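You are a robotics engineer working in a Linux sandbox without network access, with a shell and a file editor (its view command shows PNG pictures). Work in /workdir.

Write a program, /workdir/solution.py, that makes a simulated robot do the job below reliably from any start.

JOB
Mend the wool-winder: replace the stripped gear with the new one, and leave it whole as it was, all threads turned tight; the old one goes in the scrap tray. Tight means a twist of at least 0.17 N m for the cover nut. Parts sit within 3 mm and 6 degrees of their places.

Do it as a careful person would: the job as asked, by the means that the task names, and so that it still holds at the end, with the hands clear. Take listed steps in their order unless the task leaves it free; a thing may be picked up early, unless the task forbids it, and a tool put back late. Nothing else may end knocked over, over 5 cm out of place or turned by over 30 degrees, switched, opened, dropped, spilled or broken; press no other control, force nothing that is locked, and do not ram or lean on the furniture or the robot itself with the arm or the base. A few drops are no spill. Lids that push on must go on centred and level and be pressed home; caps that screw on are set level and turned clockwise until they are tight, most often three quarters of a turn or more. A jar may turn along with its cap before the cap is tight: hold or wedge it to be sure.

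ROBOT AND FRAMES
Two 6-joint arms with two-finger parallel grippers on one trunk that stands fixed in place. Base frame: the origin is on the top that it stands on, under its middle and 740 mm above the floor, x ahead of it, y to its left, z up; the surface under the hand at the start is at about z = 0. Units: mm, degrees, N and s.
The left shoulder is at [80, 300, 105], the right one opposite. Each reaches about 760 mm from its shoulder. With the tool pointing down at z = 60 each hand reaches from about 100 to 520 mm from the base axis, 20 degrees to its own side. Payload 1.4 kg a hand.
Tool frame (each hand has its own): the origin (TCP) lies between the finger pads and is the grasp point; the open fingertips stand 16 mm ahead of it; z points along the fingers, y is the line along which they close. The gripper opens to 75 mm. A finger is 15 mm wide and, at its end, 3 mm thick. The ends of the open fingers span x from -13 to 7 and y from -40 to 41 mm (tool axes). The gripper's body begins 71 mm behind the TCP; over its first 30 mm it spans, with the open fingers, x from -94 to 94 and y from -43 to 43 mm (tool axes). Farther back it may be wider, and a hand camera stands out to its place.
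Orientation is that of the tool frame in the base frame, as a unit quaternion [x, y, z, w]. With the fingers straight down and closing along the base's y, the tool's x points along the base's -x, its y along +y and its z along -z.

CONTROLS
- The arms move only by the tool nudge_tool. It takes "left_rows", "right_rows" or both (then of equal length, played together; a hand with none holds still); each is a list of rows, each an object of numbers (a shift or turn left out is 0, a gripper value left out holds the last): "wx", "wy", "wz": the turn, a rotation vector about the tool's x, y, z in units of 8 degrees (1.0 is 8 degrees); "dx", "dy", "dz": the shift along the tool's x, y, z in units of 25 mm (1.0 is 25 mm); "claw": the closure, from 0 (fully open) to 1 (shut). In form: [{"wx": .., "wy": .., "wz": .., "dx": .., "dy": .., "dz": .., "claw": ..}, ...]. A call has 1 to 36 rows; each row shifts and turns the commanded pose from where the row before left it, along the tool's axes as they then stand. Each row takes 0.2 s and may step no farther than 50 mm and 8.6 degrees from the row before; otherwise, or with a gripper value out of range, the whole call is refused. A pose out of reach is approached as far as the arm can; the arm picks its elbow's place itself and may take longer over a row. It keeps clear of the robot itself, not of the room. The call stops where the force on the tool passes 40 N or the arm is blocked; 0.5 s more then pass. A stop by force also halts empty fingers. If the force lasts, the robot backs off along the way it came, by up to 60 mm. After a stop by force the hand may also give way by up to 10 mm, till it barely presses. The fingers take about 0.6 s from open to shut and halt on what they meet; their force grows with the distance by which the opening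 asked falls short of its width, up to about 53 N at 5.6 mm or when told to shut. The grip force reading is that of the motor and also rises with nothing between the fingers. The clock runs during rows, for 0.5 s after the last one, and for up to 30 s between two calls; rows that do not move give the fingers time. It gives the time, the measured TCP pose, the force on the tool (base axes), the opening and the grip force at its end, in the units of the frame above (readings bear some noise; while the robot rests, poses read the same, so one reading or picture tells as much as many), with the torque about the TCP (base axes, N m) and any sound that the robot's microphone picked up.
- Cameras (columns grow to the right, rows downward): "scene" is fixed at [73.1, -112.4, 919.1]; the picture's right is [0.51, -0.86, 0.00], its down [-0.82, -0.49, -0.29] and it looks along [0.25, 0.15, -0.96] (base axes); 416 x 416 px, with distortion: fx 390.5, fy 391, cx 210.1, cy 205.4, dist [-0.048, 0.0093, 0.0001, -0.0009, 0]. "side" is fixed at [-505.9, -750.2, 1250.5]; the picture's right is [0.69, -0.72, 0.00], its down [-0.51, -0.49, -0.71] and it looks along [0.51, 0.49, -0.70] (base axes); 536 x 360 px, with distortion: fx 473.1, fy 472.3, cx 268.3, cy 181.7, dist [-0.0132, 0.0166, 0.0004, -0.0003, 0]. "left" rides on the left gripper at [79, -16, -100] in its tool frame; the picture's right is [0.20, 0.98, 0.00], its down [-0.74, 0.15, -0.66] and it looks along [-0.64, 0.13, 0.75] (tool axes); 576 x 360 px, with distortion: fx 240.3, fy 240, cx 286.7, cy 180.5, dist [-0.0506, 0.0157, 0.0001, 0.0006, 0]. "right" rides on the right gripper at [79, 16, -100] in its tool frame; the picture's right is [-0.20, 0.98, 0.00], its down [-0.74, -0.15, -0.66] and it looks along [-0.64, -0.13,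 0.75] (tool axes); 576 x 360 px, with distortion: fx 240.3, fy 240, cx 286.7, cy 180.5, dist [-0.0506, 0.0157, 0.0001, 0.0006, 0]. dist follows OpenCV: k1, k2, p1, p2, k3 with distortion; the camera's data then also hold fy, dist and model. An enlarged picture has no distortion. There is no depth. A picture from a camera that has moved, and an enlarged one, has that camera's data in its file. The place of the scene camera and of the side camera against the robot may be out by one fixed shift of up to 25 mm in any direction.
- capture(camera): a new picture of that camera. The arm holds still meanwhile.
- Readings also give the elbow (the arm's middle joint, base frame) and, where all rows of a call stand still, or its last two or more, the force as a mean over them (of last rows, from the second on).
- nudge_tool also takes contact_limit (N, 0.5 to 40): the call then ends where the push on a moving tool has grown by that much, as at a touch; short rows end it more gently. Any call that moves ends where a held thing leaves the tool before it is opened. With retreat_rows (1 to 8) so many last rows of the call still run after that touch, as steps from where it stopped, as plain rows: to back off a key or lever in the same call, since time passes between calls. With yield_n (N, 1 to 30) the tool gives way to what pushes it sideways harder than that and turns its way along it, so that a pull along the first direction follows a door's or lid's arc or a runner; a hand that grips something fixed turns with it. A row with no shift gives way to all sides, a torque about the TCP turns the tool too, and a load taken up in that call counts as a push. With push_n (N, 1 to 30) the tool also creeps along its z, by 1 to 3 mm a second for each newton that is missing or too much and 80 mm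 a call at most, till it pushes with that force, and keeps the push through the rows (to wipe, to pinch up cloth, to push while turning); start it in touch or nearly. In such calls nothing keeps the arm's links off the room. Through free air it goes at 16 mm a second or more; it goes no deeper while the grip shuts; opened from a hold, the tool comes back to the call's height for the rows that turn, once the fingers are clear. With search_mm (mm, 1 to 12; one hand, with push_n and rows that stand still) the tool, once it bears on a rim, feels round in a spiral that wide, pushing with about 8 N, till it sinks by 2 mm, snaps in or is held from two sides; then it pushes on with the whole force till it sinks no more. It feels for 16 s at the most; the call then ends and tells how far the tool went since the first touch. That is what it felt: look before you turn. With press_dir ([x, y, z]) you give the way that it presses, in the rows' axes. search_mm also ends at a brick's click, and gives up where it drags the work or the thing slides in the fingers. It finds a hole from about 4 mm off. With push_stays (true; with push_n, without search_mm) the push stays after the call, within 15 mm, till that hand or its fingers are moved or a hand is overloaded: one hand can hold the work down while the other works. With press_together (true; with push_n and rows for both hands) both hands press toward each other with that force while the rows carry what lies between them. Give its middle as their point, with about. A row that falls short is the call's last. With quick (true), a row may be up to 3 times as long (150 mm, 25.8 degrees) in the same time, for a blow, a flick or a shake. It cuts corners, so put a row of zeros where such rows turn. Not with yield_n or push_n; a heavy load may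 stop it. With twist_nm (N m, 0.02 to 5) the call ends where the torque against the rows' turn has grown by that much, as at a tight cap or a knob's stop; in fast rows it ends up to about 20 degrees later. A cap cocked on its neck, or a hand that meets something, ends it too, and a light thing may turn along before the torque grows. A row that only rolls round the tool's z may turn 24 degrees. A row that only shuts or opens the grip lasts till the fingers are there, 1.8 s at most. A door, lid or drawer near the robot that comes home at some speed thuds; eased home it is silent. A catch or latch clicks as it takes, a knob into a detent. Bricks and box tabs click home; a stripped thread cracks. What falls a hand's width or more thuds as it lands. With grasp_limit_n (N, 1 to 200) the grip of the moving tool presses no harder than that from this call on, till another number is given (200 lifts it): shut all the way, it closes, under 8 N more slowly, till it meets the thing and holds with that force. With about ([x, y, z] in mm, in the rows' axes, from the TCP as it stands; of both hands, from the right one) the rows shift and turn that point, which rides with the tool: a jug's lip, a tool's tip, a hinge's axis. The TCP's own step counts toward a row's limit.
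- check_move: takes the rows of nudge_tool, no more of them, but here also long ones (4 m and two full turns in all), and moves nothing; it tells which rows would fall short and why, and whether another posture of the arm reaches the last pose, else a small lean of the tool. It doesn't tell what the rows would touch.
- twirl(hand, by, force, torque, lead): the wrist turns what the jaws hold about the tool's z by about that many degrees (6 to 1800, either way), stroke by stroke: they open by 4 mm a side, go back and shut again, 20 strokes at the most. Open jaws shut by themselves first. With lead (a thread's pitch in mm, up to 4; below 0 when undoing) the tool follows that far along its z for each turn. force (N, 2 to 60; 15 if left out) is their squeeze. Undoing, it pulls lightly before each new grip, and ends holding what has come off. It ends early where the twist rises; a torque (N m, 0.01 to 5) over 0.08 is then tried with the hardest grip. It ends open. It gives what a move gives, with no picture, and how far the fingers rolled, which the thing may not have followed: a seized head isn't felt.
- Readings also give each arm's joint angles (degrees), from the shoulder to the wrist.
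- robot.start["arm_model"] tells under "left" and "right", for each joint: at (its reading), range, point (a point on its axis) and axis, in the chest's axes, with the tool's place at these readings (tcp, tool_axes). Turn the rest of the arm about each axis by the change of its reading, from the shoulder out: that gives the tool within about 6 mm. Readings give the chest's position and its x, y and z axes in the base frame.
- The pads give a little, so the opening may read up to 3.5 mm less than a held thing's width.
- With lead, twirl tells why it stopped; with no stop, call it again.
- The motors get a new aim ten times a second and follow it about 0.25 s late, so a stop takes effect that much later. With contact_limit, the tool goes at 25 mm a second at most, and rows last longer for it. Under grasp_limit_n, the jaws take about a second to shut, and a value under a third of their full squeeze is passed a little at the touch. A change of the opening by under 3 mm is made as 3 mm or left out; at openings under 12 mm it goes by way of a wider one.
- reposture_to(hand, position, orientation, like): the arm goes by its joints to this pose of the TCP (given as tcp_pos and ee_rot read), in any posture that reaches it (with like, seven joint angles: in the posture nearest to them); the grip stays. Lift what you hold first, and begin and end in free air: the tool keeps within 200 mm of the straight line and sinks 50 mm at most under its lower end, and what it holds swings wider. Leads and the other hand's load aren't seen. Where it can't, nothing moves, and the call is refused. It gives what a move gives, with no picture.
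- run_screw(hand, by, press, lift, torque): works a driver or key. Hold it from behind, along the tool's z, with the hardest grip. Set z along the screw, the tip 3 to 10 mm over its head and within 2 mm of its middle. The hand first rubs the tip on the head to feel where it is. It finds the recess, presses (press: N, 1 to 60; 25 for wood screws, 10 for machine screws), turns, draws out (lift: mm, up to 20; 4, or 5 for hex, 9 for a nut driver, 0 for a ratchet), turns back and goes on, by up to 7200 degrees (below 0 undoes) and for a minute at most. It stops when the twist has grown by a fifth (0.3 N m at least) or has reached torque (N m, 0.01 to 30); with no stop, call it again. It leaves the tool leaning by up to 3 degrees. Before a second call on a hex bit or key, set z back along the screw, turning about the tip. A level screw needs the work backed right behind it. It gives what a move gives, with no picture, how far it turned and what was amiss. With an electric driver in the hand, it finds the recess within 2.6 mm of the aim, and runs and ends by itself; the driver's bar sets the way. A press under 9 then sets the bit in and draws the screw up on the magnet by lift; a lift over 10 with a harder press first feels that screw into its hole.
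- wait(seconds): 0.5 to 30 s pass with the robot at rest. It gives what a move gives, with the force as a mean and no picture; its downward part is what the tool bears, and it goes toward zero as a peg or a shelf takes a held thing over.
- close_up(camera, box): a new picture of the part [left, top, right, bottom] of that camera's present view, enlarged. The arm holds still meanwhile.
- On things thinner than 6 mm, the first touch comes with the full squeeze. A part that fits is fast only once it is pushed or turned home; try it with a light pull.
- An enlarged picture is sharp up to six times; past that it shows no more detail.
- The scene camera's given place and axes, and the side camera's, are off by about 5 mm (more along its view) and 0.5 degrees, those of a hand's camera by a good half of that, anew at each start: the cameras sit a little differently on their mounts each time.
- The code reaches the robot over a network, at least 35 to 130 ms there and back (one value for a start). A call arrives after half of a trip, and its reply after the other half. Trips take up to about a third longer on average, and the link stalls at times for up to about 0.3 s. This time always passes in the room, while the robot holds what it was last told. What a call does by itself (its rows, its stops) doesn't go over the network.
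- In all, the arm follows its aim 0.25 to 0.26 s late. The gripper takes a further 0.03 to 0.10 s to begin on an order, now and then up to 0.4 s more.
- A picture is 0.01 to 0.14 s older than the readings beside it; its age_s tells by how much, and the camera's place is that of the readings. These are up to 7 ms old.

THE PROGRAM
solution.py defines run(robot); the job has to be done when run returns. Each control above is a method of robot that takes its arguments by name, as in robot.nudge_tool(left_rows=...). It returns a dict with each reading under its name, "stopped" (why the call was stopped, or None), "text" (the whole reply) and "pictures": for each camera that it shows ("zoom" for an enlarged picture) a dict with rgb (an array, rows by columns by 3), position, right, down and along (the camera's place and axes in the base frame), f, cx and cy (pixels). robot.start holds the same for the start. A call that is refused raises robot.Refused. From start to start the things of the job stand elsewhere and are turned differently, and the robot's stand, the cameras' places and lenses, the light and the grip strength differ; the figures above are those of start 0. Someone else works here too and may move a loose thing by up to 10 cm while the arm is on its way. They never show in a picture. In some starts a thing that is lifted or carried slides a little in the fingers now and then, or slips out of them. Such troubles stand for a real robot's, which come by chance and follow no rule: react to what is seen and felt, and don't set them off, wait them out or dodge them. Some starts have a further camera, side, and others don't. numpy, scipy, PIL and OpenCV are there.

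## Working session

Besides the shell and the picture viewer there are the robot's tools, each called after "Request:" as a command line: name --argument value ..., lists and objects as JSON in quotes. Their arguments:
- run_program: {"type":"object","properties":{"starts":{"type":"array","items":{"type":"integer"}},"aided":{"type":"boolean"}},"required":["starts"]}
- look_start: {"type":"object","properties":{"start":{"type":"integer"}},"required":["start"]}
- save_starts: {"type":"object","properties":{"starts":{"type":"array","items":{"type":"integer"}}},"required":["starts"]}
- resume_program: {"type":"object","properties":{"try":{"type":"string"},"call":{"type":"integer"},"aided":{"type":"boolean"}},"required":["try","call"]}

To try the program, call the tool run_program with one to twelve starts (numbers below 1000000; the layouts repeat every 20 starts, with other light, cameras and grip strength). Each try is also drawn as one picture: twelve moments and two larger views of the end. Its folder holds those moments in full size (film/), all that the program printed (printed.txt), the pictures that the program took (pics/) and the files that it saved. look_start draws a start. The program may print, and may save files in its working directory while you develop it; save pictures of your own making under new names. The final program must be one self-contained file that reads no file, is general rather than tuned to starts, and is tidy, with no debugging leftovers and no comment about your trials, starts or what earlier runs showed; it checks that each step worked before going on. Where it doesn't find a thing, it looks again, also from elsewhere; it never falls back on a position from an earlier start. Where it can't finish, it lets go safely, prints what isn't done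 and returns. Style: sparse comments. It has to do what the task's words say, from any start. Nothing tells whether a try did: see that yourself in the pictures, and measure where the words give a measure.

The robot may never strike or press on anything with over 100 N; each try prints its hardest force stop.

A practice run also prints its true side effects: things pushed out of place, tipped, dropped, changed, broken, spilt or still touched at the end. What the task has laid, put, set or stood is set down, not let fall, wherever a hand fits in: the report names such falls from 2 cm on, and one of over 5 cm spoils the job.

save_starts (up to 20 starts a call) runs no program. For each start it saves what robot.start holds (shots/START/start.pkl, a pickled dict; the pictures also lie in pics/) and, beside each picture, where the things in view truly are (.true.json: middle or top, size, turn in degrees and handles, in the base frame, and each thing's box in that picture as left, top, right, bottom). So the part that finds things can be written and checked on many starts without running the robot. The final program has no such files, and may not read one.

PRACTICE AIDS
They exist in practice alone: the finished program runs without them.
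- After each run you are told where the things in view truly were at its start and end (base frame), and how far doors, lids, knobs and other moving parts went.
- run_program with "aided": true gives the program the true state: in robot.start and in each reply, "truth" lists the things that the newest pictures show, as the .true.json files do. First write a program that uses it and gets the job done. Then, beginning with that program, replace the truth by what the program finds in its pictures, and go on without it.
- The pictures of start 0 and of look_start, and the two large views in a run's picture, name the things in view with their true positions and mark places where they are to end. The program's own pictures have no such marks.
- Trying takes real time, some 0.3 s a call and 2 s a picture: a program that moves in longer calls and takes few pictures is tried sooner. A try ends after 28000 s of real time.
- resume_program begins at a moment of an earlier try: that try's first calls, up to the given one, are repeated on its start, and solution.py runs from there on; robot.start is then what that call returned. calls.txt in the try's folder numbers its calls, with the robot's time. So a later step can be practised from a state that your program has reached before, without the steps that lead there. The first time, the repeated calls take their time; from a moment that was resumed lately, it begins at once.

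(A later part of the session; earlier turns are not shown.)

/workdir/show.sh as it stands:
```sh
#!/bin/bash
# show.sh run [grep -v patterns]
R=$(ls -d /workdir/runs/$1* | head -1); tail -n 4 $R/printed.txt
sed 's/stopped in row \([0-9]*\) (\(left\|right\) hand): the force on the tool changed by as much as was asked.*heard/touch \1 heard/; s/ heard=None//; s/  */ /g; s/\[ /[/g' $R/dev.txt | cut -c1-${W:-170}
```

```bash
cd /workdir; cat src/i_job.py
```

```text
# ---------------------------------------------------------------- the job

class Job(Seeking):
    def __init__(self, robot):
        super().__init__(robot)
        self.span, self.unseen = (0, 0), 0

    def prepare(self):
        """Find the things in the scene camera, then learn the hands' cameras and the arms' errors."""
        self.scene_shift = None
        for arm in self.arms:
            arm.jaws(75)
        scene = self.scene()
        self.board, score = search(*scene, MARKS['board'], BOARD_TOP, (300, 0), (100, 200), range(-102, -77, 4), 8)
        say('   board %.2f' % score)
        if score < 0.2:
            raise Setback('the board is not to be seen')
        surveyed = self.survey(MARKS['base'] + MARKS['winder'], 0, range(-180, 180, 10), 12, scene)
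        self.tray.T = self.survey(MARKS['tray'], BOARD_TOP, range(-180, 0, 12), 10, scene)
        self.new.T = self.survey(MARKS['new gear'], BOARD_TOP, [0], 5, scene)
        self.belief.set_winder(surveyed)
        for arm in self.arms:
            for y in (400, 340, 280):
                self.travel(arm, downward((230, y * np.sign(arm.foot[1]), 150), 0))
                if arm.find_fingertips():
                    break
            else:
                raise Setback('a camera does not show its fingertips')
        for arm, x, back, roll in ((self.left, -40, 40, 0), (self.left, -90, 40, 45), (self.left, 40, 40, -45),
                                   (self.right, 60, 110, 0), (self.right, 100, 70, -50)):
            self.make_way_for(arm)
            for T in self.viewpoints(arm, put(self.belief.winder(), (x, 0, 0)), back, 155, [roll]):
                self.travel(arm, T)
                fit, centre, _ = self.fit_winder(arm, roll == 0)
                if fit:
                    self.belief.update(arm, fit, centre)
                elif roll == 0:
                    raise Setback('the winder is not to be seen')
        self.rest(self.right)
        shift = self.scene_shift = frame((self.belief.winder() - surveyed)[:3, 3])
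        self.board, self.tray.T, self.new.T = shift @ self.board, shift @ self.tray.T, shift @ self.new.T

    def hold_poses(self, arm, spots, hands):
        """Poses in which the shut hand bears on the winder: (merit, room from the other hand, pose, tip)."""
        points = np.vstack([put(self.pose_of(part), part.skin) for part in self.parts] + [put(self.board, LEAFLET)])
        others, found = np.vstack([put(T, hand_skin(75)) for T in hands]), []
        for (rank, spot), lean, swing, roll in product(enumerate(put(self.belief.winder(), spots)), range(20, 61, 10),
                                                       range(-60, 61, 20), range(-100, 101, 25)):
            R = turn((0, 0, arm.azimuth(spot) + swing)) @ turn((0, -lean, 0)) @ downward(spot, roll - swing)[:3, :3]
            tip = np.r_[np.clip(-30 * R[2, :2], (-4, -2.5), (5, 2.5)), 16]
            T = frame(spot - R @ tip, R)
            room = self.clearance(others, [T, raised(T, 20)], 0, most=50)
            ease = min(1, (room - 5) / 25)
            if ease > 0.2:
                ease = min(ease, (self.clearance(points, [raised(T, 12), raised(T, 30)], 0) - 3) / 5)
            if ease > 0.2:
                higher = points[points[:, 2] > spot[2] + 3]
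                ease = min(ease, self.clearance(higher, [raised(T, -4), raised(T, 4)], 0) / 10)
            if ease > 0.2:
                ease = min(ease, (min(arm.slack(T, 0), arm.slack(raised(T, 30), 0)) - 2) / 8)
            if ease > 0.2:
                found.append((ease * (1.2 - lean / 100 - abs(swing) / 1000 - rank / 6), room, T, tip))
        return sorted(found, key=lambda item: -item[0])

    def allowed_together(self, hold, grasp):
        """Whether the robot lets its hands come as near each other as that."""
        closer = frame(4 * unit((grasp - hold)[:3, 3]) - (0, 0, 3)) @ hold
        right = self.right.rows(self.right.line(self.right.pose(), closer, 150, 40), split=False)
        left = self.left.rows([raised(grasp, -2)], split=False)
        still = [{'dz': 0.0}]
        reply = self.robot.check_move(left_rows=still * len(right) + left, right_rows=right + still)
        say('   check', len(right), reply['text'][:300].replace('\n', ' | '))
        return f'row {len(right)}' not in reply['text'] and f'row {len(right) + 1}' not in reply['text']

    def hold_down(self, spots, grasp):
        """The right hand presses the winder to the board."""
        arm, winder, least = self.right, self.belief.winder(), 0
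        arm.jaws(0, 20)
        for _, room, T, tip in self.hold_poses(arm, spots, [grasp, raised(grasp, 26), self.left.pose()]):
            if room > least:
                say('   hold', room, brief(T), put(inv(winder) @ T, tip))
                if self.allowed_together(T, grasp):
                    break
                least = min(room + 2, 49)
        else:
            raise Setback('there is no room to hold the winder down')
        for height in (70, 25):
            self.travel(arm, arm.leaned(raised(self.belief.winder() @ inv(winder) @ T, height)))
            self.sight_winder(arm)
        T = self.belief.winder() @ inv(winder) @ T
        arm.go(raised(T, 6))
        arm.settle(raised(T, 6), 0.8)
        if abs(arm.lower(T, 7)) > 5:
            raise Setback('the right hand has missed the winder')
        T = arm.pose()
        for force in (8, 16, 24):
            arm.bear(T, -force, tip)

    def pull_off(self, part, spots):
        if part.holder != 'winder':
            return
        arm, other, seated = self.left, self.right, self.pose_of(part)
        self.make_way_for(arm)
        grasps = self.grasps(arm, part, [seated])
        grasp = min(grasps[:len(grasps) * 3 // 4 + 1], key=lambda G: put(G, hand_skin(75))[:, 0].max())
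        arm.jaws(self.opening(part.width))
        self.travel(arm, arm.leaned(backed(seated @ grasp, part.standoff(grasp))))
        if not self.sight_winder(arm) or norm((self.pose_of(part) - seated)[:3, 3]) > 10:
            raise Setback('the winder is not where it was')
        self.hold_down(spots, seated @ grasp)
        self.seize(arm, part, grasp)
        T, arm.heard = arm.pose(), ''
        for force in range(4, 45, 4):
            if not other.strain or other.force[2] < 7:
                raise Setback('the right hand does not hold the winder down')
            arm.bear(T, force)
            if 'pop' in arm.heard or (arm.pose() - T)[2, 3] > 7 or arm.force[2] < -28:
                break
        if 'pop' not in arm.heard and arm.force[2] < -5:
            raise Setback(f'the {part.name} does not come off')
        arm.strain = None
        arm.go(raised(T, 22), 4)
        tell(self, 'base', part.name)
        other.relax()
        other.go(backed(raised(other.pose(), 6), 18), 4)
        self.rest(other)
        self.check_grip(arm)
        self.set_down(arm, self.parking(arm))

    def lift_off(self, part, shared=False):
        if part.holder != 'winder':
            return
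        arm = self.left
        self.make_way_for(arm)
        self.seize(arm, part, self.grasps(arm, part, [self.pose_of(part)])[0])
        if not self.lift(arm, part.peg + 6 - part.seat[2, 3]):
            raise Setback(f'the {part.name} sticks')
        self.check_grip(arm)
        self.set_down(arm, self.parking(arm, shared))

    def sight_tray(self, arm):
        view, tray = arm.look()[0], self.tray
        T, score = search(view, arm.camera(), MARKS['tray'], BOARD_TOP, tray.T[:2, 3], (120, 120),
                          yaw_of(tray.T) + np.arange(-30, 31, 10), 8, self.screens(arm.camera(), [tray]))
        say('   tray', '%.2f' % score, brief(T), 'was', brief(tray.T))
        if score > 0.3:
            tray.T = T
        return score > 0.3

    def find_tray(self, arm):
        for T in self.viewpoints(arm, self.tray.T[:3, 3], -10, 115, (0, 60, -60, 105, -105))[:2]:
            self.travel(arm, T)
            if self.sight_tray(arm):
                return
        self.tray.T = self.survey(MARKS['tray'], BOARD_TOP, range(-180, 0, 12), 10)
        raise Setback('the scrap tray is not where it was')

    def scrap(self, part):
        arm = self.right
        if self.in_tray(part):
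            return
        self.make_way_for(arm)
        self.find_tray(arm)
        self.pick_up(arm, part)
        places = [flat(*self.tray.T[:2, 3], BOARD_TOP + 4, yaw) for yaw in range(0, 360, 15)]
        place = self.easiest(arm, part, [(T, [T @ inv(part.T)]) for T in places])[0]
        self.travel(arm, raised(place @ inv(part.T), 32))
        if not self.sight_tray(arm) or norm((self.tray.T - place)[:2, 3]) > 12:
            raise Setback('the scrap tray is not where it was')
        self.set_down(arm, place)
        if not self.in_tray(part):
            raise Setback(f'the {part.name} is not in the scrap tray')

    def check_seat(self, part):
        arm = self.left
        if not (self.sight_winder(arm) and self.sight(arm, part, (1.5, 1.5, 2, 1, 1, 4)) and self.seated(part)):
            raise Setback(f'the {part.name} is not in its seat')
        tell(self, 'base', part.name)
        part.settle()

    def lay_on(self, part):
        if part.holder == 'winder' and self.seated(part):
            return part.settle()
        arm = self.left
        self.lift_off(part)
        self.pick_up(arm, part, self.belief.winder() @ part.seat if part.period == 360 else None)
        seats = [part.seat @ flat(0, 0, 0, yaw) for yaw in range(0, 360, part.period)]
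        self.slip_on(arm, self.easiest(arm, part, [(S, [self.belief.winder() @ S @ inv(part.T)]) for S in seats])[0])
        self.let_go(arm, 'winder')
        self.check_seat(part)

    def press_on(self, part):
        arm = self.left
        if part.holder == 'winder':
            self.seize(arm, part, self.grasps(arm, part, [self.pose_of(part)])[0])
            T, arm.heard = arm.pose(), ''
        else:
            self.pick_up(arm, part, self.belief.winder() @ part.seat)
            T, arm.heard = self.slip_on(arm, part.seat), ''
        for force in range(4, 41, 4):
            home = 'snap' in arm.heard
            arm.bear(raised(T, (arm.pose() - T)[2, 3]), -force)
            if home or arm.force[2] > 30:
                break
        arm.relax()
        self.let_go(arm, 'winder')
        self.check_seat(part)

    def nut_grasp(self, nut, yaw, rise=None):
        rise = np.clip(nut.T[2, 3] - NUT_FOOT, 0, THREAD) if rise is None else rise
        return downward(put(self.belief.winder() @ nut.seat @ nut.grasp(0), (0, 0, -rise)), yaw)

    def plan_strokes(self, nut, around=None):
        """Find the tool's yaws between which the hand can turn a nut: the widest span, or that around a yaw."""
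        arm, points, spans = self.left, self.obstacles(self.left, [nut]), [[]]
        points = points[points[:, 2] > NUT_FOOT + 1]
        for yaw in arm.azimuth(put(self.belief.winder(), nut.seat[:3, 3])) + np.arange(-120, 121, 4):
            poses, width = [self.nut_grasp(nut, yaw, rise) for rise in (0, THREAD)], nut.width + 8
            if self.clearance(points, poses[:1], width) > 6 and min(arm.slack(T, width) for T in poses) > 3.5:
                spans[-1].append(yaw)
            else:
                spans.append([])
        spans = [span for span in spans if len(span) > 7 and (around is None or span[0] < around < span[-1])]
        if not spans:
            raise Setback('the hand has no room to turn the cover nut')
        widest = max(spans, key=len)
        self.span, self.unseen = (widest[0], widest[-1]), 0
        say('   span %.0f %.0f' % self.span)

    def grip_nut(self, nut, sense, firm):
        """Take a new grip, from which the hand can turn a nut farthest one way; gives its pose and that angle."""
        arm = self.left
        arm.jaws(nut.width + 8)
        if self.unseen > 450:
            self.sight_winder(arm)
            self.plan_strokes(nut, np.mean(self.span))
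        first, last = self.span[::sense]
        T = self.nut_grasp(nut, first)
        arm.go(T)
        arm.settle(T, 0.8, 2)
        first = np.mean(self.span) + wrap(tool_yaw(arm.pose()) - np.mean(self.span))
        T = self.nut_grasp(nut, first)
        if norm((arm.pose() - T)[:3, 3]) > 4 or abs(last - first) < 15:
            raise Setback('the hand does not get round the cover nut')
        self.grip(arm, nut, nut.width, 200 if firm else 25)
        return T, last - first

    def turn_nut(self, nut, T, by, push=0.0, **options):
        """Turn the gripped nut from the tool's pose T along its thread; gives the last pose aimed at."""
        arm, stud = self.left, frame(put(self.belief.winder(), nut.seat[:3, 3]))
        poses = [stud @ flat(0, 0, PITCH * angle / 360, angle) @ inv(stud) @ T
                 for angle in np.linspace(0, by, int(abs(by) / 8.2) + 2)[1:]]
        arm.follow([arm.bearing(P, np.array([0, 0, -push])) for P in poses] if push else poses, T, **options)
        turned = by / 2 + wrap(tool_yaw(arm.pose()) - tool_yaw(T) - by / 2)
        nut.T = nut.T @ flat(0, 0, PITCH * turned / 360, turned)
        self.unseen += abs(turned) + 450 * (norm((arm.pose() - poses[-1])[:2, 3]) > 2.5)
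        say('   turned %.0f of %.0f rise %.2f' % (turned, by, nut.T[2, 3] - NUT_FOOT), (arm.pose() - poses[-1])[:3, 3], arm.force, arm.torque, arm.width)
        return poses[-1]

    def nut_comes_off(self, nut, T):
        """Try to lift the nut from the tool's pose T; the camera tells whether the winder stays behind."""
        arm, start, on_stud = self.left, self.left.pose(), nut.T
        self.assign(nut, arm, start @ inv(T) @ self.pose_of(nut))
        if self.lift(arm, 11):
            fit = self.fit_winder(arm)[0]
            say('   lifted', fit and (arm.camera() @ fit.T @ nut.seat)[2, 3] - NUT_FOOT, arm.force)
            if (arm.camera() @ fit.T @ nut.seat)[2, 3] < NUT_FOOT + 5 if fit else arm.force[2] > -3:
                return True
            arm.go(start, 2)
        self.assign(nut, 'winder', self.belief.winder() @ on_stud)
        return False

    def unscrew(self, nut):
        if nut.holder != 'winder':
            return
        arm, turned, tried = self.left, 0, -360
        nut.T = nut.seat @ flat(0, 0, np.clip(nut.T[2, 3] - NUT_FOOT, 0, THREAD), yaw_of(nut.T))
        self.make_way_for(arm)
        self.plan_strokes(nut)
        self.approach(arm, nut, inv(self.pose_of(nut)) @ self.nut_grasp(nut, np.mean(self.span)), nut.width)
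        self.plan_strokes(nut, np.mean(self.span))
        (T, by), nut.fast = self.grip_nut(nut, 1, True), False
        while turned < 12 * 360:
            stiff = turned > 0 and arm.torque[2] < -0.18
            if (stiff or nut.T[2, 3] > NUT_FOOT + THREAD - 0.1) and turned > tried + 200:
                if self.nut_comes_off(nut, T):
                    break
                tried = turned
            if turned:
                T, by = self.grip_nut(nut, 1, stiff)
            T, turned = self.turn_nut(nut, T, by), turned + by
            nut.T[2, 3] = min(nut.T[2, 3], NUT_FOOT + THREAD)
        else:
            raise Setback('the cover nut does not come off')
        arm.jaws(0, 40)
        self.check_grip(arm)
        self.set_down(arm, self.parking(arm))

    def tighten(self, nut, idle):
        """Creep on till the twist, less what the wrist reads when idle, is well over the one asked."""
        arm, felt = self.left, [0, 0]
        T, by = self.grip_nut(nut, -1, True)
        for step in range(int(-by / 2.5)):
            T = self.turn_nut(nut, T, -2.5)
            felt.append(arm.torque[2] - idle)
            if np.mean(felt[-3:]) > 1.5 * TIGHT:
                return True
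            if step > 10 and np.mean(felt[-3:]) < 0.4 * TIGHT or step > 24:
                break
        return False

    def screw_on(self, nut):
        if nut.fast and nut.holder == 'winder' and self.seated(nut):
            return nut.settle()
        arm, idle, turned = self.left, [], 0
        self.unscrew(nut)
        self.pick_up(arm, nut)
        self.plan_strokes(nut)
        seat = nut.seat @ flat(0, 0, 0, self.span[1] - 4 - tool_yaw(self.belief.winder() @ nut.seat @ inv(nut.T)))
        T = self.slip_on(arm, seat)
        self.plan_strokes(nut, np.mean(self.span))
        T, by = raised(T, (arm.pose() - T)[2, 3]), -np.ptp(self.span) - wrap(tool_yaw(T) - self.span[1])
        self.assign(nut, 'winder', self.belief.winder() @ raised(seat, THREAD))
        while not nut.fast:
            if turned > 12 * 360:
                raise Setback('the cover nut does not get tight')
            if turned:
                T, by = self.grip_nut(nut, -1, False)
            self.turn_nut(nut, T, by, 3.0 * (turned < 400), twist_nm=0.13)
            turned -= by
            if not arm.stopped and arm.torque[2] < 0.18:
                idle.append(arm.torque[2])
            else:
                nut.fast = self.tighten(nut, np.median(idle or [0.05]))
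        nut.T[2, 3], nut.lost = NUT_FOOT, True
        arm.jaws(nut.width + 8)
        arm.go(raised(arm.pose(), 26))
        self.check_seat(nut)

    def withdraw(self):
        for arm in self.arms:
            self.rest(arm)

    def abandon(self):
        """Lower what is still held till it meets something, and let it go."""
        for arm in self.arms:
            if arm.held and not arm.emptied():
                arm.lower(raised(arm.pose(), -arm.lowest(arm.pose(), arm.held)), 10)
            if arm.held:
                self.let_go(arm, None)

    def attempt(self, step, things=(), remedy=None, tries=8):
        """Do a step; after a setback, apply the remedy and try anew."""
        for count in range(tries):
            try:
                if count and remedy:
                    remedy()
                say('=====', step.__name__, getattr(things[0], 'name', '') if things else '', 'n', self.robot.n, 't %.0f' % self.robot.t, time.strftime('%H:%M:%S'))
                step(*things)
                self.headroom = self.leeway = 0
                checkpoint(self, step.__name__)
                return True
            except (Setback, self.robot.Refused, ArithmeticError, ValueError, IndexError) as trouble:
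                print('Setback:', trouble)
                say('SETBACK', trouble, '' if isinstance(trouble, Setback) else __import__('traceback').format_exc()); tell(self, *[p.name for p in self.parts if p.lost or p in things or p is self.base]); checkpoint(self, 'setback')
        return False

    def plan(self):
        return [('find the things', self.prepare),
                ('take the cone off', self.pull_off, self.cone, [(112, -8, 19.7)]),
                ('take the hand wheel off', self.pull_off, self.wheel, [(47, 0, NUT_FOOT), (76, 0, NUT_FOOT + 18)]),
                *[('undo a cover nut', self.unscrew, nut) for nut in self.nuts],
                ('take the cover off', self.lift_off, self.cover),
                ('take the stripped gear out', self.lift_off, self.old, True),
                ('put it in the scrap tray', self.scrap, self.old),
                ('fit the new gear', self.lay_on, self.new),
                ('put the cover on', self.lay_on, self.cover),
                *[('screw a cover nut tight', self.screw_on, nut) for nut in self.nuts],
                ('press the hand wheel on', self.press_on, self.wheel),
                ('press the cone on', self.press_on, self.cone)]

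    def work(self, steps):
        while steps and self.attempt(steps[0][1], steps[0][2:], self.recover):
            steps.pop(0)
        if steps:
            print('Not done:', '; '.join(step[0] for step in steps))
            if not self.attempt(self.free_hands, tries=2):
                self.attempt(self.abandon, tries=2)
        self.attempt(self.withdraw, (), self.free_hands, 3)


def run(robot):
    job = Job(robot)
    job.work(job.plan())
```

```bash
cd /workdir; W=200 ./show.sh 020_start129 > /tmp/o.txt; grep -n "=====\|base" /tmp/o.txt | grep -v "winder tries" | cut -c1-200 | head -70
```

```text
1:===== prepare n 0 t 0 21:21:22
14:===== pull_off cone n 39 t 52 21:22:26
37: truth winder base [281.0, 212.0, 51.0] -89.0 0 [6.0, 97.0]
48:===== pull_off hand wheel n 94 t 139 21:25:36
70: truth winder base [281.0, 213.0, 51.0] -89.0 0 [6.0, 97.0]
79:===== unscrew cover nut n 149 t 235 21:28:48
115:===== unscrew cover nut n 237 t 433 21:34:43
168:===== lift_off cover n 414 t 723 21:43:09
180:===== cover_tests n 441 t 750 21:43:52
207: truth winder base [268.0, 183.0, 52.0] -90.0 0 [6.0, 97.0]
219: truth winder base [268.0, 183.0, 52.0] -90.0 0 [6.0, 97.0]
238: truth winder base [268.0, 183.0, 52.0] -90.0 0 [6.0, 97.0]
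249:===== lift_off cover n 561 t 859 21:48:07
251:===== lift_off stripped gear n 561 t 859 21:48:07
261:===== drop stripped gear n 579 t 886 21:48:43
269: truth winder base [268.0, 183.0, 52.0] -90.0 0 [6.0, 97.0]
272:===== recover stripped gear n 598 t 906 21:49:06
292:===== drop cone n 634 t 959 21:50:08
300: truth winder base [268.0, 183.0, 52.0] -90.0 0 [6.0, 97.0]
303:===== recover cone n 653 t 981 21:50:28
311: truth winder base [268.0, 183.0, 52.0] -90.0 0 [6.0, 97.0]
314:===== recover cone n 661 t 989 21:50:39
327:===== drop hand wheel n 678 t 1010 21:51:08
334: truth winder base [268.0, 183.0, 52.0] -90.0 0 [6.0, 97.0]
337:===== recover hand wheel n 686 t 1019 21:51:18
343:===== drop new gear n 695 t 1028 21:51:27
351: truth winder base [268.0, 183.0, 52.0] -90.0 0 [6.0, 97.0]
354:===== recover new gear n 711 t 1050 21:51:47
378:===== drop cover nut n 751 t 1113 21:52:58
388: truth winder base [268.0, 183.0, 52.0] -90.0 0 [6.0, 97.0]
392:===== recover cover nut n 768 t 1137 21:53:25
414: truth winder base [268.0, 183.0, 52.0] -90.0 0 [6.0, 97.0]
418:===== recover cover nut n 811 t 1195 21:54:33
431: truth winder base [268.0, 183.0, 52.0] -90.0 0 [6.0, 97.0]
435:===== recover cover nut n 835 t 1233 21:55:13
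448: truth winder base [268.0, 183.0, 52.0] -90.0 0 [6.0, 97.0]
452:===== recover cover nut n 859 t 1270 21:55:51
474: truth winder base [268.0, 183.0, 52.0] -90.0 0 [6.0, 97.0]
478:===== recover cover nut n 903 t 1332 21:57:02
508:===== drop stripped gear n 950 t 1402 21:58:31
516: truth winder base [268.0, 183.0, 52.0] -90.0 0 [6.0, 97.0]
519:===== recover stripped gear n 965 t 1424 21:58:49
539:===== drop cover n 1003 t 1479 21:59:47
547: truth winder base [268.0, 183.0, 52.0] -90.0 0 [6.0, 97.0]
552:===== recover cover n 1024 t 1497 22:00:07
578:===== drop hand wheel n 1075 t 1557 22:01:21
590: truth winder base [268.0, 183.0, 52.0] -90.0 0 [6.0, 97.0]
593:===== recover hand wheel n 1090 t 1584 22:01:53
604:===== drop new gear n 1111 t 1612 22:02:28
612: truth winder base [268.0, 183.0, 52.0] -90.0 0 [6.0, 97.0]
615:===== recover new gear n 1126 t 1638 22:02:49
637:===== drop cone n 1169 t 1710 22:04:01
646: truth winder base [268.0, 183.0, 52.0] -90.0 0 [6.0, 97.0]
649:===== recover cone n 1185 t 1736 22:04:27
669:===== drop hand wheel n 1223 t 1794 22:05:25
674: truth winder base [268.0, 183.0, 52.0] -90.0 0 [6.0, 97.0]
677:===== recover hand wheel n 1228 t 1799 22:05:31
689:===== drop new gear n 1250 t 1830 22:06:11
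697: truth winder base [268.0, 183.0, 52.0] -90.0 0 [6.0, 97.0]
700:===== recover new gear n 1266 t 1857 22:06:38
721:===== withdraw n 1303 t 1913 22:07:38
```

```bash
cd /workdir; W=220 ./show.sh 020_start116 > /tmp/o2.txt; n=$(grep -n "DROP cone n 1162" /tmp/o2.txt | cut -d: -f1); sed -n "$n,+50p" /tmp/o2.txt | cut -c1-220; cat exp/harness.py
```

```text
DROP cone n 1162 (223.9 395.1 71.6 yaw -6.6 tilt 45.8) tumble
SETBACK the cone has slipped out 
 truth winder base [320.0, 131.0, 52.0] -66.0 0 [6.0, 97.0]
 truth winding cone [228.0, 330.0, 24.0] 14.0 99 [-5.0, 54.0]
== checkpoint 1164 setback t=1565
===== recover cone n 1164 t 1565 22:02:51
 [1168] row 2 (row 2: joint 4 at its end (1 is at the shoulder); short by 5.0 mm and 0.0 degrees)
SETBACK the hand was stopped on its way 
 truth winder base [320.0, 131.0, 52.0] -66.0 0 [6.0, 97.0]
 truth winding cone [228.0, 330.0, 24.0] 14.0 99 [-5.0, 54.0]
== checkpoint 1169 setback t=1570
===== recover cone n 1169 t 1570 22:02:56
 winder left 0.71 1039 [1.04 -0.67 0.12 -0.07 -0.01 -0.16] play [0.14 0.92 -0.05] (331.0 127.7 0.0 yaw -66.7 tilt 0.0)
 spot cover 120 0.12 (226.0 146.6 6.0 yaw -17.7 tilt 0.0) was (242.6 99.2 6.2 yaw -66.6 tilt 0.3)
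 candidates [('1.48', array([236.96, 332.68, 28.33])), ('1.42', array([230.13, 322.8 , 50.33])), ('1.35', array([236.62, 323.19, 39. ])), ('1.12', array([230.91, 316.42, 53. ]))]
== checkpoint 1187 sheets cone [236.96 332.68 28.33] t=1598
 shapes [('0.76', '(232.8 345.2 4.0 yaw -6.2 tilt 0.0)', '0'), ('1.66', '(229.9 364.1 31.1 yaw -161.1 tilt 80.5)', '99'), ('1.66', '(229.0 364.5 31.1 yaw -119.8 tilt 82.7)', '97'), ('1.67', '(230.3 364.6 30.9 yaw -132.7 
 edges [('2.13', '1.67', '99', 436)]
 sight 1188 cone 0.81 220 [-0.96 -1.11 -0.45 -0.44 0.46 0. ] (228.8 364.8 30.6 yaw -132.1 tilt 81.6)
 truth winding cone [228.0, 330.0, 24.0] 14.0 99 [-5.0, 54.0]
 fetch left pitch 70 (239.8 323.9 33.8 yaw 103.7 tilt 28.6) 30
 sight 1192 cone 0.79 194 [-0. 0.22 -2.36 0.65 0.2 0. ] (228.4 367.1 31.1 yaw -132.3 tilt 81.0)
 at grasp [0.31 0.04 0.61 0.02 -0. -0.25] [0.2 0.7 0.9]
 sight 1197 cone 0.75 92 [-0.35 0.02 0.75 -0.3 0.23 -0. ] (228.9 366.6 49.9 yaw -132.1 tilt 81.0)
 righting 16.074448382621345 95 (217.9 366.2 54.0 yaw 116.4 tilt 54.0) part tilt 16
 sight 1199 cone 0.82 93 [0.53 -0.12 0. -0.04 -0.29 -0.05] (215.3 370.7 51.1 yaw -3.6 tilt 16.6)
 [1201] touch 34
 lower [0.97 -4.25 1.45] [-1.4 -0.2 0.39] [-0.1 0.5 -1.1] True
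 [1202] touch 6
 lower [0.92 -3.11 1.84] [-1.41 -0.12 0.53] [0.5 0.6 -0.5] True
 wide 0.49 0.66
 sight 1205 cone 0.66 200 [-0.52 0.2 -4.21 -11.57 -7.37 5.29] (215.9 366.6 10.7 yaw 2.2 tilt 1.1)
 truth winding cone [204.0, 369.0, 44.0] 31.0 0 [6.0, 82.0]
RECOVERED cone
 truth winding cone [204.0, 369.0, 44.0] 31.0 0 [6.0, 82.0]
== checkpoint 1207 recover t=1631
===== drop hand wheel n 1207 t 1631 22:03:59
 [1209] row 8 (row 8: joint 4 at its end (1 is at the shoulder); short by 5.0 mm and 7.0 degrees)
SETBACK the hand was stopped on its way 
 truth winder base [320.0, 131.0, 52.0] -66.0 0 [6.0, 97.0]
 truth hand wheel [318.0, 352.0, 25.0] 127.0 0 [6.0, 44.0]
== checkpoint 1210 setback t=1635
===== recover hand wheel n 1210 t 1635 22:04:02
 [1212] row 2 (row 2: joint 4 at its end (1 is at the shoulder); short by 3.0 mm and 0.0 degrees)
 [1215] row 1 (row 1: joint 4 at its end (1 is at the shoulder); short by 8.0 mm and 0.0 degrees)
SETBACK the hand was stopped on its way 
 truth winder base [320.0, 131.0, 52.0] -66.0 0 [6.0, 97.0]
 truth hand wheel [318.0, 352.0, 25.0] 127.0 0 [6.0, 44.0]
== checkpoint 1216 setback t=1640
===== recover hand wheel n 1216 t 1640 22:04:06
 [1218] row 2 (row 2: joint 4 at its end (1 is at the shoulder); short by 4.0 mm and 0.0 degrees)

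# ================= development harness (not part of the final program)
import pickle, time, sys, os, types
np.set_printoptions(precision=2, suppress=True, linewidth=200)
OUT = open('dev.txt', 'a') if not globals().get('OFFLINE') else sys.stdout
def say(*a, skip=False):
    if not skip: print(*a, file=OUT); OUT.flush()
class Logged:
    def __init__(s, robot, n=0):
        s.r, s.n, s.log, s.truth, s.start, s.Refused, s.t = robot, n, [], {}, robot.start, robot.Refused, 0
        s.keep('start', {}, robot.start, 0)
    def keep(s, name, kw, rep, dt):
        for t in rep.get('truth') or []: s.truth[t['name']] = t
        r = dict(rep); s.t = r.get('time_s', s.t)
        r['pictures'] = {c: {k: v for k, v in p.items() if k != 'rgb'} for c, p in (rep.get('pictures') or {}).items()}
        with open('log.pkl', 'ab') as f: pickle.dump(dict(n=s.n, name=name, kw=kw, rep=r, dt=dt), f)
        s.last = rep
    def __getattr__(s, name):
        def call(**kw):
            t = time.time(); rep = getattr(s.r, name)(**kw); s.n += 1
            s.keep(name, kw, rep, time.time() - t)
            if name == 'nudge_tool' and 'out of reach' in rep['text']: say('      [%d] %s' % (s.n, rep['text'][rep['text'].find('out of reach') + 47:][:200].split(chr(10))[0]))
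            if rep.get('stopped') or rep.get('heard'): say('      [%d] %s heard=%s' % (s.n, (rep.get('stopped') or '')[:110], rep.get('heard')))
            return rep
        return call
def _register():
    m = types.ModuleType('sol_dev'); sys.modules['sol_dev'] = m
    for k, v in list(globals().items()):
        if isinstance(v, type) and v.__module__ in (__name__, 'sol_dev', 'builtins') and k[0].isupper() and v.__name__ == k:
            v.__module__ = 'sol_dev'; setattr(m, k, v)
def checkpoint(job, tag=''):
    _register()
    class P(pickle.Pickler):
        def persistent_id(s, o): return 'robot' if isinstance(o, Logged) else None
    with open('ck_%04d.pkl' % job.robot.n, 'wb') as f: P(f).dump(job)
    say('== checkpoint', job.robot.n, tag, 't=%.0f' % job.robot.t)
def restore(run, n, robot):
    _register()
    class U(pickle.Unpickler):
        def persistent_load(s, p): return robot
    return U(open('/workdir/runs/%s/ck_%04d.pkl' % (run, n), 'rb')).load()
def tell(job, *names, cam='left'):
    r = job.robot.capture(camera=cam)
    for t in r.get('truth') or []:
        if any(n in t['name'] for n in names): say('      truth', t['name'], t.get('centre'), t['yaw'], t.get('tilt'), t.get('foot_top_z'))
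def brief(T): return '(%.1f %.1f %.1f yaw %.1f tilt %.1f)' % (*T[:3, 3], yaw_of(T @ downward((0, 0, 0), 0)) if T[2, 2] < 0 else yaw_of(T), min(tilt_of(T), 180 - tilt_of(T)))
def record(arm, aim):
    with open('stiff.pkl', 'ab') as f: pickle.dump((arm.name, arm.reading_for(aim, arm.q)[1], arm.q, arm.force, arm.torque), f)
def resumed(robot, run, n):
    job = restore(run, n, Logged(robot, n))
    start = pickle.load(open('/workdir/shots/%d/start.pkl' % (int(run.split('start')[1].split('_')[0]) % 20), 'rb'))
    fresh = Job(types.SimpleNamespace(start=start))
    for a, b in [(job, fresh), *zip(job.arms, fresh.arms), *zip(job.parts, fresh.parts)]:
        for k, v in vars(b).items():
            if not hasattr(a, k): setattr(a, k, v)
    return job
def keep_sheets(job, part, point, sheets):
    if globals().get('OFFLINE'): return
    checkpoint(job, 'sheets %s %s' % (part.name, point))
    with open('sheets.pkl', 'ab') as f:
        pickle.dump(dict(n=job.robot.n, index=job.parts.index(part), point=point, cameras=[inv(s.back) for s in sheets]), f)
def keep_fit(job, arm, part, fit):
    if globals().get('OFFLINE'): return
    with open('fits.pkl', 'ab') as f:
        pickle.dump(dict(n=job.robot.n, name=part.name, holder=getattr(part.holder, 'name', part.holder), T=fit.T, guess=inv(arm.camera()) @ job.pose_of(part), views=len(fit.probes), camera=arm.camera(),
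             tools=[(a.pose(), a.width) for a in job.arms], poses=[job.pose_of(p) for p in job.parts], index=job.parts.index(part), match=fit.match,
             dots=[(p.view.project(put(fit.T, p.rows[:, :3])), p.weigh(fit.T, 0.3)[1]) for p in fit.probes]), f)
```

```bash
cd /workdir; sed -n 66,180p /tmp/o.txt | grep -v "turned" | cut -c1-170; grep -n "turned" /tmp/o.txt | sed -n '1,200p' | awk 'NR%4==0' | cut -c1-150 | tail -12
```

```text
 bear left 16 [0.18 0.49 1.71] [0.33 -0.32 0. ] [-0.7 -0.1 -10. ] 52.9
 bear left 20 [0.48 0.79 2.11] [0.33 -0.32 0. ] [-0.2 -0.2 -13. ] 52.9
 [134] heard=pop
 bear left 24 [1.03 2.38 6.61] [0.9 -0.87 0.33] [-1.9 -1.5 -0.7] 52.9
 truth winder base [281.0, 213.0, 51.0] -89.0 0 [6.0, 97.0]
 truth hand wheel [283.0, 269.0, 88.0] -89.0 2 [68.0, 108.0]
 sight 141 hand wheel 0.74 213 [0.04 -0.14 0.18 -0.22 0.24 -2.88] (285.1 270.3 69.7 yaw -92.3 tilt 2.6)
 sight 143 hand wheel 0.68 213 [0.25 0.16 0.01 -0.19 -0.12 0.05] (364.2 470.3 20.9 yaw -92.1 tilt 0.4)
 [145] touch 11
 lower [-0.83 -0.14 0.87] [0.02 -0.1 -0.38] [-0.1 -0.4 -0.6] True
 sight 148 hand wheel 0.66 247 [0.61 0.27 -0.22 -0.6 0.27 0.39] (363.3 468.0 0.7 yaw -92.3 tilt 0.6)
 truth hand wheel [362.0, 470.0, 19.0] -90.0 0 [0.0, 38.0]
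== checkpoint 149 pull_off t=235
===== unscrew cover nut n 149 t 235 21:28:48
 span -115 125
 winder tries ['0.11', '0.09', '0.76'] 1215
 winder left 0.76 1215 [29.8 -10.28 0.22 -0.12 0.21 -1.55] play [0.83 -0.25 -0.09] (270.6 182.5 0.0 yaw -90.7 tilt 0.0)
 winder left 0.75 1026 [-0.18 -0.52 -0.06 0.02 -0.31 -0.42] play [0.34 -0.09 -0.06] (270.2 182.7 0.0 yaw -90.9 tilt 0.0)
 at grasp [-0.01 -0.13 0.28 -0.22 0.2 0.06] [-0.3 0.2 0. ]
 span -123 117
 winder left 0.80 849 [-0.13 -0.95 -0.96 0.29 0.09 0.03] play [0.4 -0.04 0.47] (270.5 182.6 0.0 yaw -90.9 tilt 0.0)
 span -123 117
 winder left 0.80 861 [0.32 -0.33 -0.35 0.12 -0.16 0.03] play [0.18 0.2 0.2 ] (270.7 182.5 0.0 yaw -90.9 tilt 0.0)
 span -123 117
 winder left 0.78 854 [-1.1 0.07 0.01 0. -0.17 0.26] play [-0.08 -0.77 -0.03] (270.6 182.7 0.0 yaw -90.9 tilt 0.0)
 span -123 117
 winder left 0.79 863 [0.15 -0.47 -0.51 0.08 0.06 -0.03] play [0.3 0.11 0.32] (270.7 182.7 0.0 yaw -90.9 tilt 0.0)
 span -123 117
 lifted 0.2632686514982794 [-1.2 -0.8 -0.9]
 sight 228 cover nut 0.86 104 [-0.65 0.37 1.13 -0.08 0.02 -17.63] (272.9 288.7 61.6 yaw 125.7 tilt 0.2)
 sight 230 cover nut 0.86 104 [-0.26 -0.51 0.81 0.36 -0.67 -2.71] (277.1 361.7 26.1 yaw 22.1 tilt 1.1)
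 [232] touch 11
 lower [-1.17 0.77 1.4 ] [0.15 0.01 -0.15] [1. 0.3 1.7] True
 [233] touch 3
 lower [-1.07 1.17 1.3 ] [0.15 0.01 -0.03] [-0.2 -0.6 2. ] True
 sight 236 cover nut 0.78 196 [-0.21 0.14 -0.26 -0.22 -0.06 0.14] (275.5 364.4 7.0 yaw 24.9 tilt 0.1)
 truth cover nut [273.0, 363.0, 15.0] 43.0 0 [6.0, 24.0]
 truth cover nut [268.0, 107.0, 53.0] -90.0 0 [44.0, 62.0]
== checkpoint 237 unscrew t=433
===== unscrew cover nut n 237 t 433 21:34:43
 span -7 77
 winder left 0.77 1162 [-0.33 1.41 0.32 0.29 0.1 0.02] play [-0.37 -0.09 -0.12] (271.1 182.0 0.0 yaw -90.9 tilt 0.0)
 at grasp [0.09 -0.09 -0.19 0.1 0.11 0.37] [-0.8 1.5 -0.5]
 span -7 77
 winder left 0.74 971 [-0.53 1.16 -0.34 -0.19 0.31 0.27] play [-0.59 -0.16 -0.02] (271.4 181.7 0.0 yaw -90.9 tilt 0.0)
 span -7 77
 winder left 0.73 991 [0.07 0.21 -0.04 -0.19 0.19 0.16] play [-0.13 0.12 -0.09] (271.4 181.6 0.0 yaw -90.8 tilt 0.0)
 span -7 77
 winder left 0.74 1009 [0.3 -0.3 -0.02 -0.14 0.18 0. ] play [0.2 0.26 -0.07] (271.3 181.6 0.0 yaw -90.8 tilt 0.0)
 span -7 77
 winder left 0.75 991 [0.43 -0.42 0.04 -0.11 0.07 0. ] play [0.3 0.32 -0.06] (271.3 181.6 0.0 yaw -90.8 tilt 0.0)
 span -7 77
 lifted 0.23256343077984098 [1.1 -0.7 0.1]
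 sight 405 cover nut 0.86 104 [0.01 0.82 -0.14 0.08 0.46 16.17] (270.7 104.7 61.4 yaw -177.5 tilt 0.6)
 sight 407 cover nut 0.84 65 [-0.26 0.34 0.43 0.18 0.39 0.12] (289.6 14.5 26.1 yaw -15.5 tilt 0.5)
 [409] touch 11
 lower [-0.14 0.82 1.37] [-0.01 0.1 -0.24] [0.1 0. 0. ] True
 [410] touch 4
 lower [-0.35 1.12 1.47] [-0.01 0.1 -0.24] [-0.6 0.6 0.2] True
 sight 413 cover nut 0.78 105 [-0.09 -2.14 -2.12 -0.75 1.04 -0.14] (289.8 13.7 5.4 yaw -16.1 tilt 1.4)
 truth cover nut [273.0, 363.0, 15.0] 43.0 0 [6.0, 24.0]
 truth cover nut [287.0, 16.0, 15.0] -33.0 0 [6.0, 24.0]
== checkpoint 414 unscrew t=723
===== lift_off cover n 414 t 723 21:43:09
 winder left 0.76 1616 [-1. 0.15 -0.13 -0.04 -0.17 0.19] play [-0.12 -0.73 0.08] (271.4 181.8 0.0 yaw -90.8 tilt 0.0)
 at grasp [-0.19 0.01 0.4 0.29 0.33 -0.27] [-1.4 -0.1 -0.1]
 sight 429 cover 0.73 673 [0.36 0.24 0.21 -0.33 0.07 -0.02] (273.4 196.9 60.9 yaw -90.7 tilt 0.2)
 sight 433 cover 0.74 674 [-0.32 0.02 0.18 0. -0.16 -0.1 ] (367.1 192.9 26.8 yaw -90.6 tilt 0.4)
 [435] touch 11
 lower [0.51 0.06 0.51] [0.17 -0.04 -0.12] [-1.4 0.6 -0.8] True
 sight 440 cover 0.77 742 [0.43 0.08 0.11 -0.15 -0.21 0.1 ] (368.6 192.2 6.6 yaw -90.8 tilt 0.1)
 truth gear cover [366.0, 194.0, 16.0] -90.0 0 [6.0, 25.0]
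 truth cover nut [273.0, 363.0, 15.0] 43.0 0 [6.0, 24.0]
 truth cover nut [287.0, 16.0, 15.0] -33.0 0 [6.0, 24.0]
== checkpoint 441 lift_off t=750
===== cover_tests n 441 t 750 21:43:52
91: turned 239 of 240 rise 2.66 [-0.34 0.02 -0.74] [0.7 0.3 -0.3] [0.15 -0.13 -0.05] 23.8
99: turned 239 of 240 rise 5.32 [0.13 -1.54 -0.32] [-0.3 0.3 0.3] [-0.06 -0.12 -0.02] 24.1
121: turned 84 of 84 rise 0.46 [0.05 -0.23 -0.64] [-2.5 1.5 -1. ] [-0.17 -0.38 0.03] 23.8
125: turned 83 of 84 rise 1.39 [0.14 -0.73 -0.06] [-1.5 0.9 -0.1] [-0.06 -0.14 -0.08] 24.0
131: turned 84 of 84 rise 2.31 [-0.73 -0.38 -0.05] [-1. 0. 1.1] [0. -0.05 -0.04] 24.1
137: turned 83 of 84 rise 3.24 [-0.02 0.46 -0.08] [1. -0.6 0.7] [0.13 -0.1 -0.04] 24.0
141: turned 83 of 84 rise 4.16 [0.06 -0.15 0.6 ] [-0.4 -1.6 -1. ] [0.05 -0.12 -0.03] 23.8
147: turned 84 of 84 rise 5.09 [0.47 0.2 0.17] [0. -0.8 0.4] [0.05 0.1 0.06] 24.0
153: turned 84 of 84 rise 6.02 [0.59 0.21 0.24] [0.8 -0.6 0.8] [0.04 -0.02 -0.04] 24.1
```

```bash
cd /workdir; cat /tmp/a1.py; python3 /tmp/a1.py 020_start116 1203 1222 2>&1 | cut -c1-250; cat src/e_arm.py | sed -n 1,60p
```

```text
import sys
exec(open('/workdir/exp/dbg.py').read())
run=sys.argv[1]; a,b=int(sys.argv[2]),int(sys.argv[3]); h=sys.argv[4] if len(sys.argv)>4 else 'left'
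L={l['n']:l for l in load_log(run)}
for n in range(a,b+1):
    l=L[n]; r=l['rep']
    if h+'_tcp_pos' not in r or l['name']!='nudge_tool': print(n,l['name']); continue
    rows=l['kw'].get(h+'_rows') or []
    S=np.eye(4)
    for w in rows: S=S@twist(np.array([w.get(k,0) for k in ('dx','dy','dz','wx','wy','wz')])*(25,25,25,8,8,8))
    T=tool_of(r,h)
    print(n,len(rows),untwist(S),'claw %.2f'%rows[-1]['claw'] if rows and 'claw' in rows[-1] else '',{k:v for k,v in l['kw'].items() if 'rows' not in k},'| t%.1f'%r['time_s'],T[:3,3],'yaw %.0f'%tool_yaw(T),'F',r[h+'_force'],'M',r[h+'_wrist_torque'],'w',r[h+'_grip_width'],(r['stopped'] or '')[:40],r.get('heard') or '')
1203 1 [0. 0. 0. 0. 0. 0.] claw 0.32 {'grasp_limit_n': 200} | t1630.1 [211.1 354.2  58.1] yaw 116 F [0.3, 0.7, -0.5] M [0.0, -0.01, 0.0] w 51.1  
1204 3 [  1.4    1.23 -39.94   0.04   0.22   0.16]  {} | t1631.2 [198.6 382.7  81.8] yaw 116 F [0.3, -1.0, 0.0] M [0.03, 0.02, 0.0] w 51.1  
1205 close_up
1206 capture
1207 capture
1208 1 [0. 0. 0. 0. 0. 0.] claw 0.00 {'grasp_limit_n': 200} | t1632.7 [198.5 383.2  81.6] yaw 116 F [0.3, 0.4, 0.8] M [-0.02, 0.01, 0.03] w 74.7  
1209 29 [ 81.45 -53.92  29.55 -52.7  -38.89  95.98]  {} | t1635.0 [197.8 380.5 122.1] yaw 106 F [-0.3, -0.2, -0.3] M [0.01, -0.02, 0.0] w 74.7  
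1210 capture
1211 1 [0. 0. 0. 0. 0. 0.] claw 0.00 {'grasp_limit_n': 200} | t1635.8 [197.8 380.5 122.1] yaw 106 F [0.3, -1.2, -0.4] M [0.01, -0.02, -0.01] w 74.7  
1212 10 [ 18.95  -7.22 -14.44  -0.    -0.01   0.  ]  {'contact_limit': 10} | t1636.8 [198.4 380.1 122.2] yaw 106 F [-0.2, -0.5, 0.5] M [-0.04, 0.02, -0.01] w 74.7  
1213 0 [0. 0. 0. 0. 0. 0.]  {'grasp_limit_n': 200} | t1637.5 [198.4 380.1 122.2] yaw 106 F [-0.2, -0.2, 0.0] M [0.01, -0.02, -0.01] w 74.7  
1214 0 [0. 0. 0. 0. 0. 0.]  {'contact_limit': 10} | t1638.6 [198.4 380.1 122.2] yaw 106 F [-0.2, -0.4, -0.6] M [-0.02, -0.01, -0.05] w 74.7  
1215 26 [173.63  -2.92 170.99 -69.2   -1.52 127.73]  {} | t1639.5 [197.9 379.8 122.1] yaw 107 F [0.0, 0.3, 0.0] M [0.03, -0.01, -0.02] w 74.7  
1216 capture
1217 1 [0. 0. 0. 0. 0. 0.] claw 0.00 {'grasp_limit_n': 200} | t1640.3 [197.9 379.8 122.1] yaw 107 F [-0.2, 0.5, 0.1] M [0.0, -0.02, -0.04] w 74.7  
1218 10 [ 18.97  -7.15 -14.43  -0.    -0.01   0.  ]  {'contact_limit': 10} | t1641.3 [197.9 379.8 122.1] yaw 107 F [-0.1, 0.9, 0.0] M [-0.01, 0.02, -0.03] w 74.7  
1219 0 [0. 0. 0. 0. 0. 0.]  {'grasp_limit_n': 200} | t1642.1 [197.9 379.8 122.1] yaw 107 F [0.0, 0.6, -0.4] M [0.01, 0.0, 0.0] w 74.7  
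1220 0 [0. 0. 0. 0. 0. 0.]  {'contact_limit': 10} | t1643.0 [197.9 379.8 122.1] yaw 107 F [1.4, 0.8, -0.6] M [0.0, -0.02, 0.02] w 74.7  
1221 26 [173.55  -2.25 170.99 -69.38  -1.33 127.94]  {} | t1644.0 [198.5 379.5 122.8] yaw 107 F [-0.6, 0.5, 0.4] M [0.03, 0.0, 0.01] w 74.7  
1222 capture
# ---------------------------------------------------------------- arms

JOINTS = [0, 1, 3, 4, 5, 6]
STIFFNESS = np.array([375, 375, 375, 22, 15, 15])


def spin(axis, point, degrees):
    R = cv2.Rodrigues(axis * np.radians(degrees))[0]
    return frame(point - R @ point, R)


def downward(p, yaw):
    """The tool pointing down; at yaw 0 it closes along y and its camera is toward -x."""
    return frame(p, turn((0, 0, yaw)) @ np.diag([-1.0, 1, -1]))


def tool_yaw(T):
    return yaw_of(T @ downward((0, 0, 0), 0))


class Chain:
    def __init__(self, model, chest):
        self.axes = unit(np.array(model['axis'], float)[JOINTS])
        self.points = np.array(model['point'], float)[JOINTS] + chest
        self.home, self.limits = np.array(model['at'], float)[JOINTS], np.array(model['range'], float)[JOINTS]
        self.tool = frame(model['tcp'] + chest, Rotation.from_matrix(np.transpose(model['tool_axes'])).as_matrix())

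    def forward(self, q):
        T, axes, points = np.eye(4), [], []
        for axis, point, angle in zip(self.axes, self.points, q - self.home):
            axes.append(T[:3, :3] @ axis)
            points.append(T[:3, :3] @ point + T[:3, 3])
            T = T @ spin(axis, point, angle)
        return T @ self.tool, np.array(axes), np.array(points)

    def solve(self, target, seed=None):
        """The joint angles for a pose, whatever their limits; None if it is out of reach."""
        if seed is None:
            reach = target[:2, 3] - self.points[0, :2]
            azimuth = np.degrees(np.arctan2(reach[1], reach[0]))
            roll = wrap(np.degrees(np.arctan2(-target[0, 1], target[1, 1])) - azimuth)
            seed = self.home + [azimuth * self.axes[0, 2], 0, 10, -10, 0, roll * np.sign(self.axes[5, 2])]
        q = np.array(seed, float)
        for _ in range(25):
            T, axes, points = self.forward(q)
            error = np.r_[target[:3, 3] - T[:3, 3], 150 * cv2.Rodrigues(target[:3, :3] @ T[:3, :3].T)[0][:, 0]]
            if norm(error) < 0.1:
                return q
            J = np.c_[np.cross(axes, T[:3, 3] - points), 150 * axes].T
            step = np.degrees(np.linalg.solve(J.T @ J + 20 * np.eye(6), J.T @ error))
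            q += step * min(1, 25 / np.abs(step).max())
        return None

    def slack(self, q):
        return float(np.minimum(q - self.limits[:, 0], self.limits[:, 1] - q).min())

    def bent(self, read, q, errors):
        """Where the tool is when it reads so. errors: 6 joint offsets, 3 sags, the tilt and height of the foot."""
        _, axes, points = self.forward(q)
        angles = errors[:6].copy()
```

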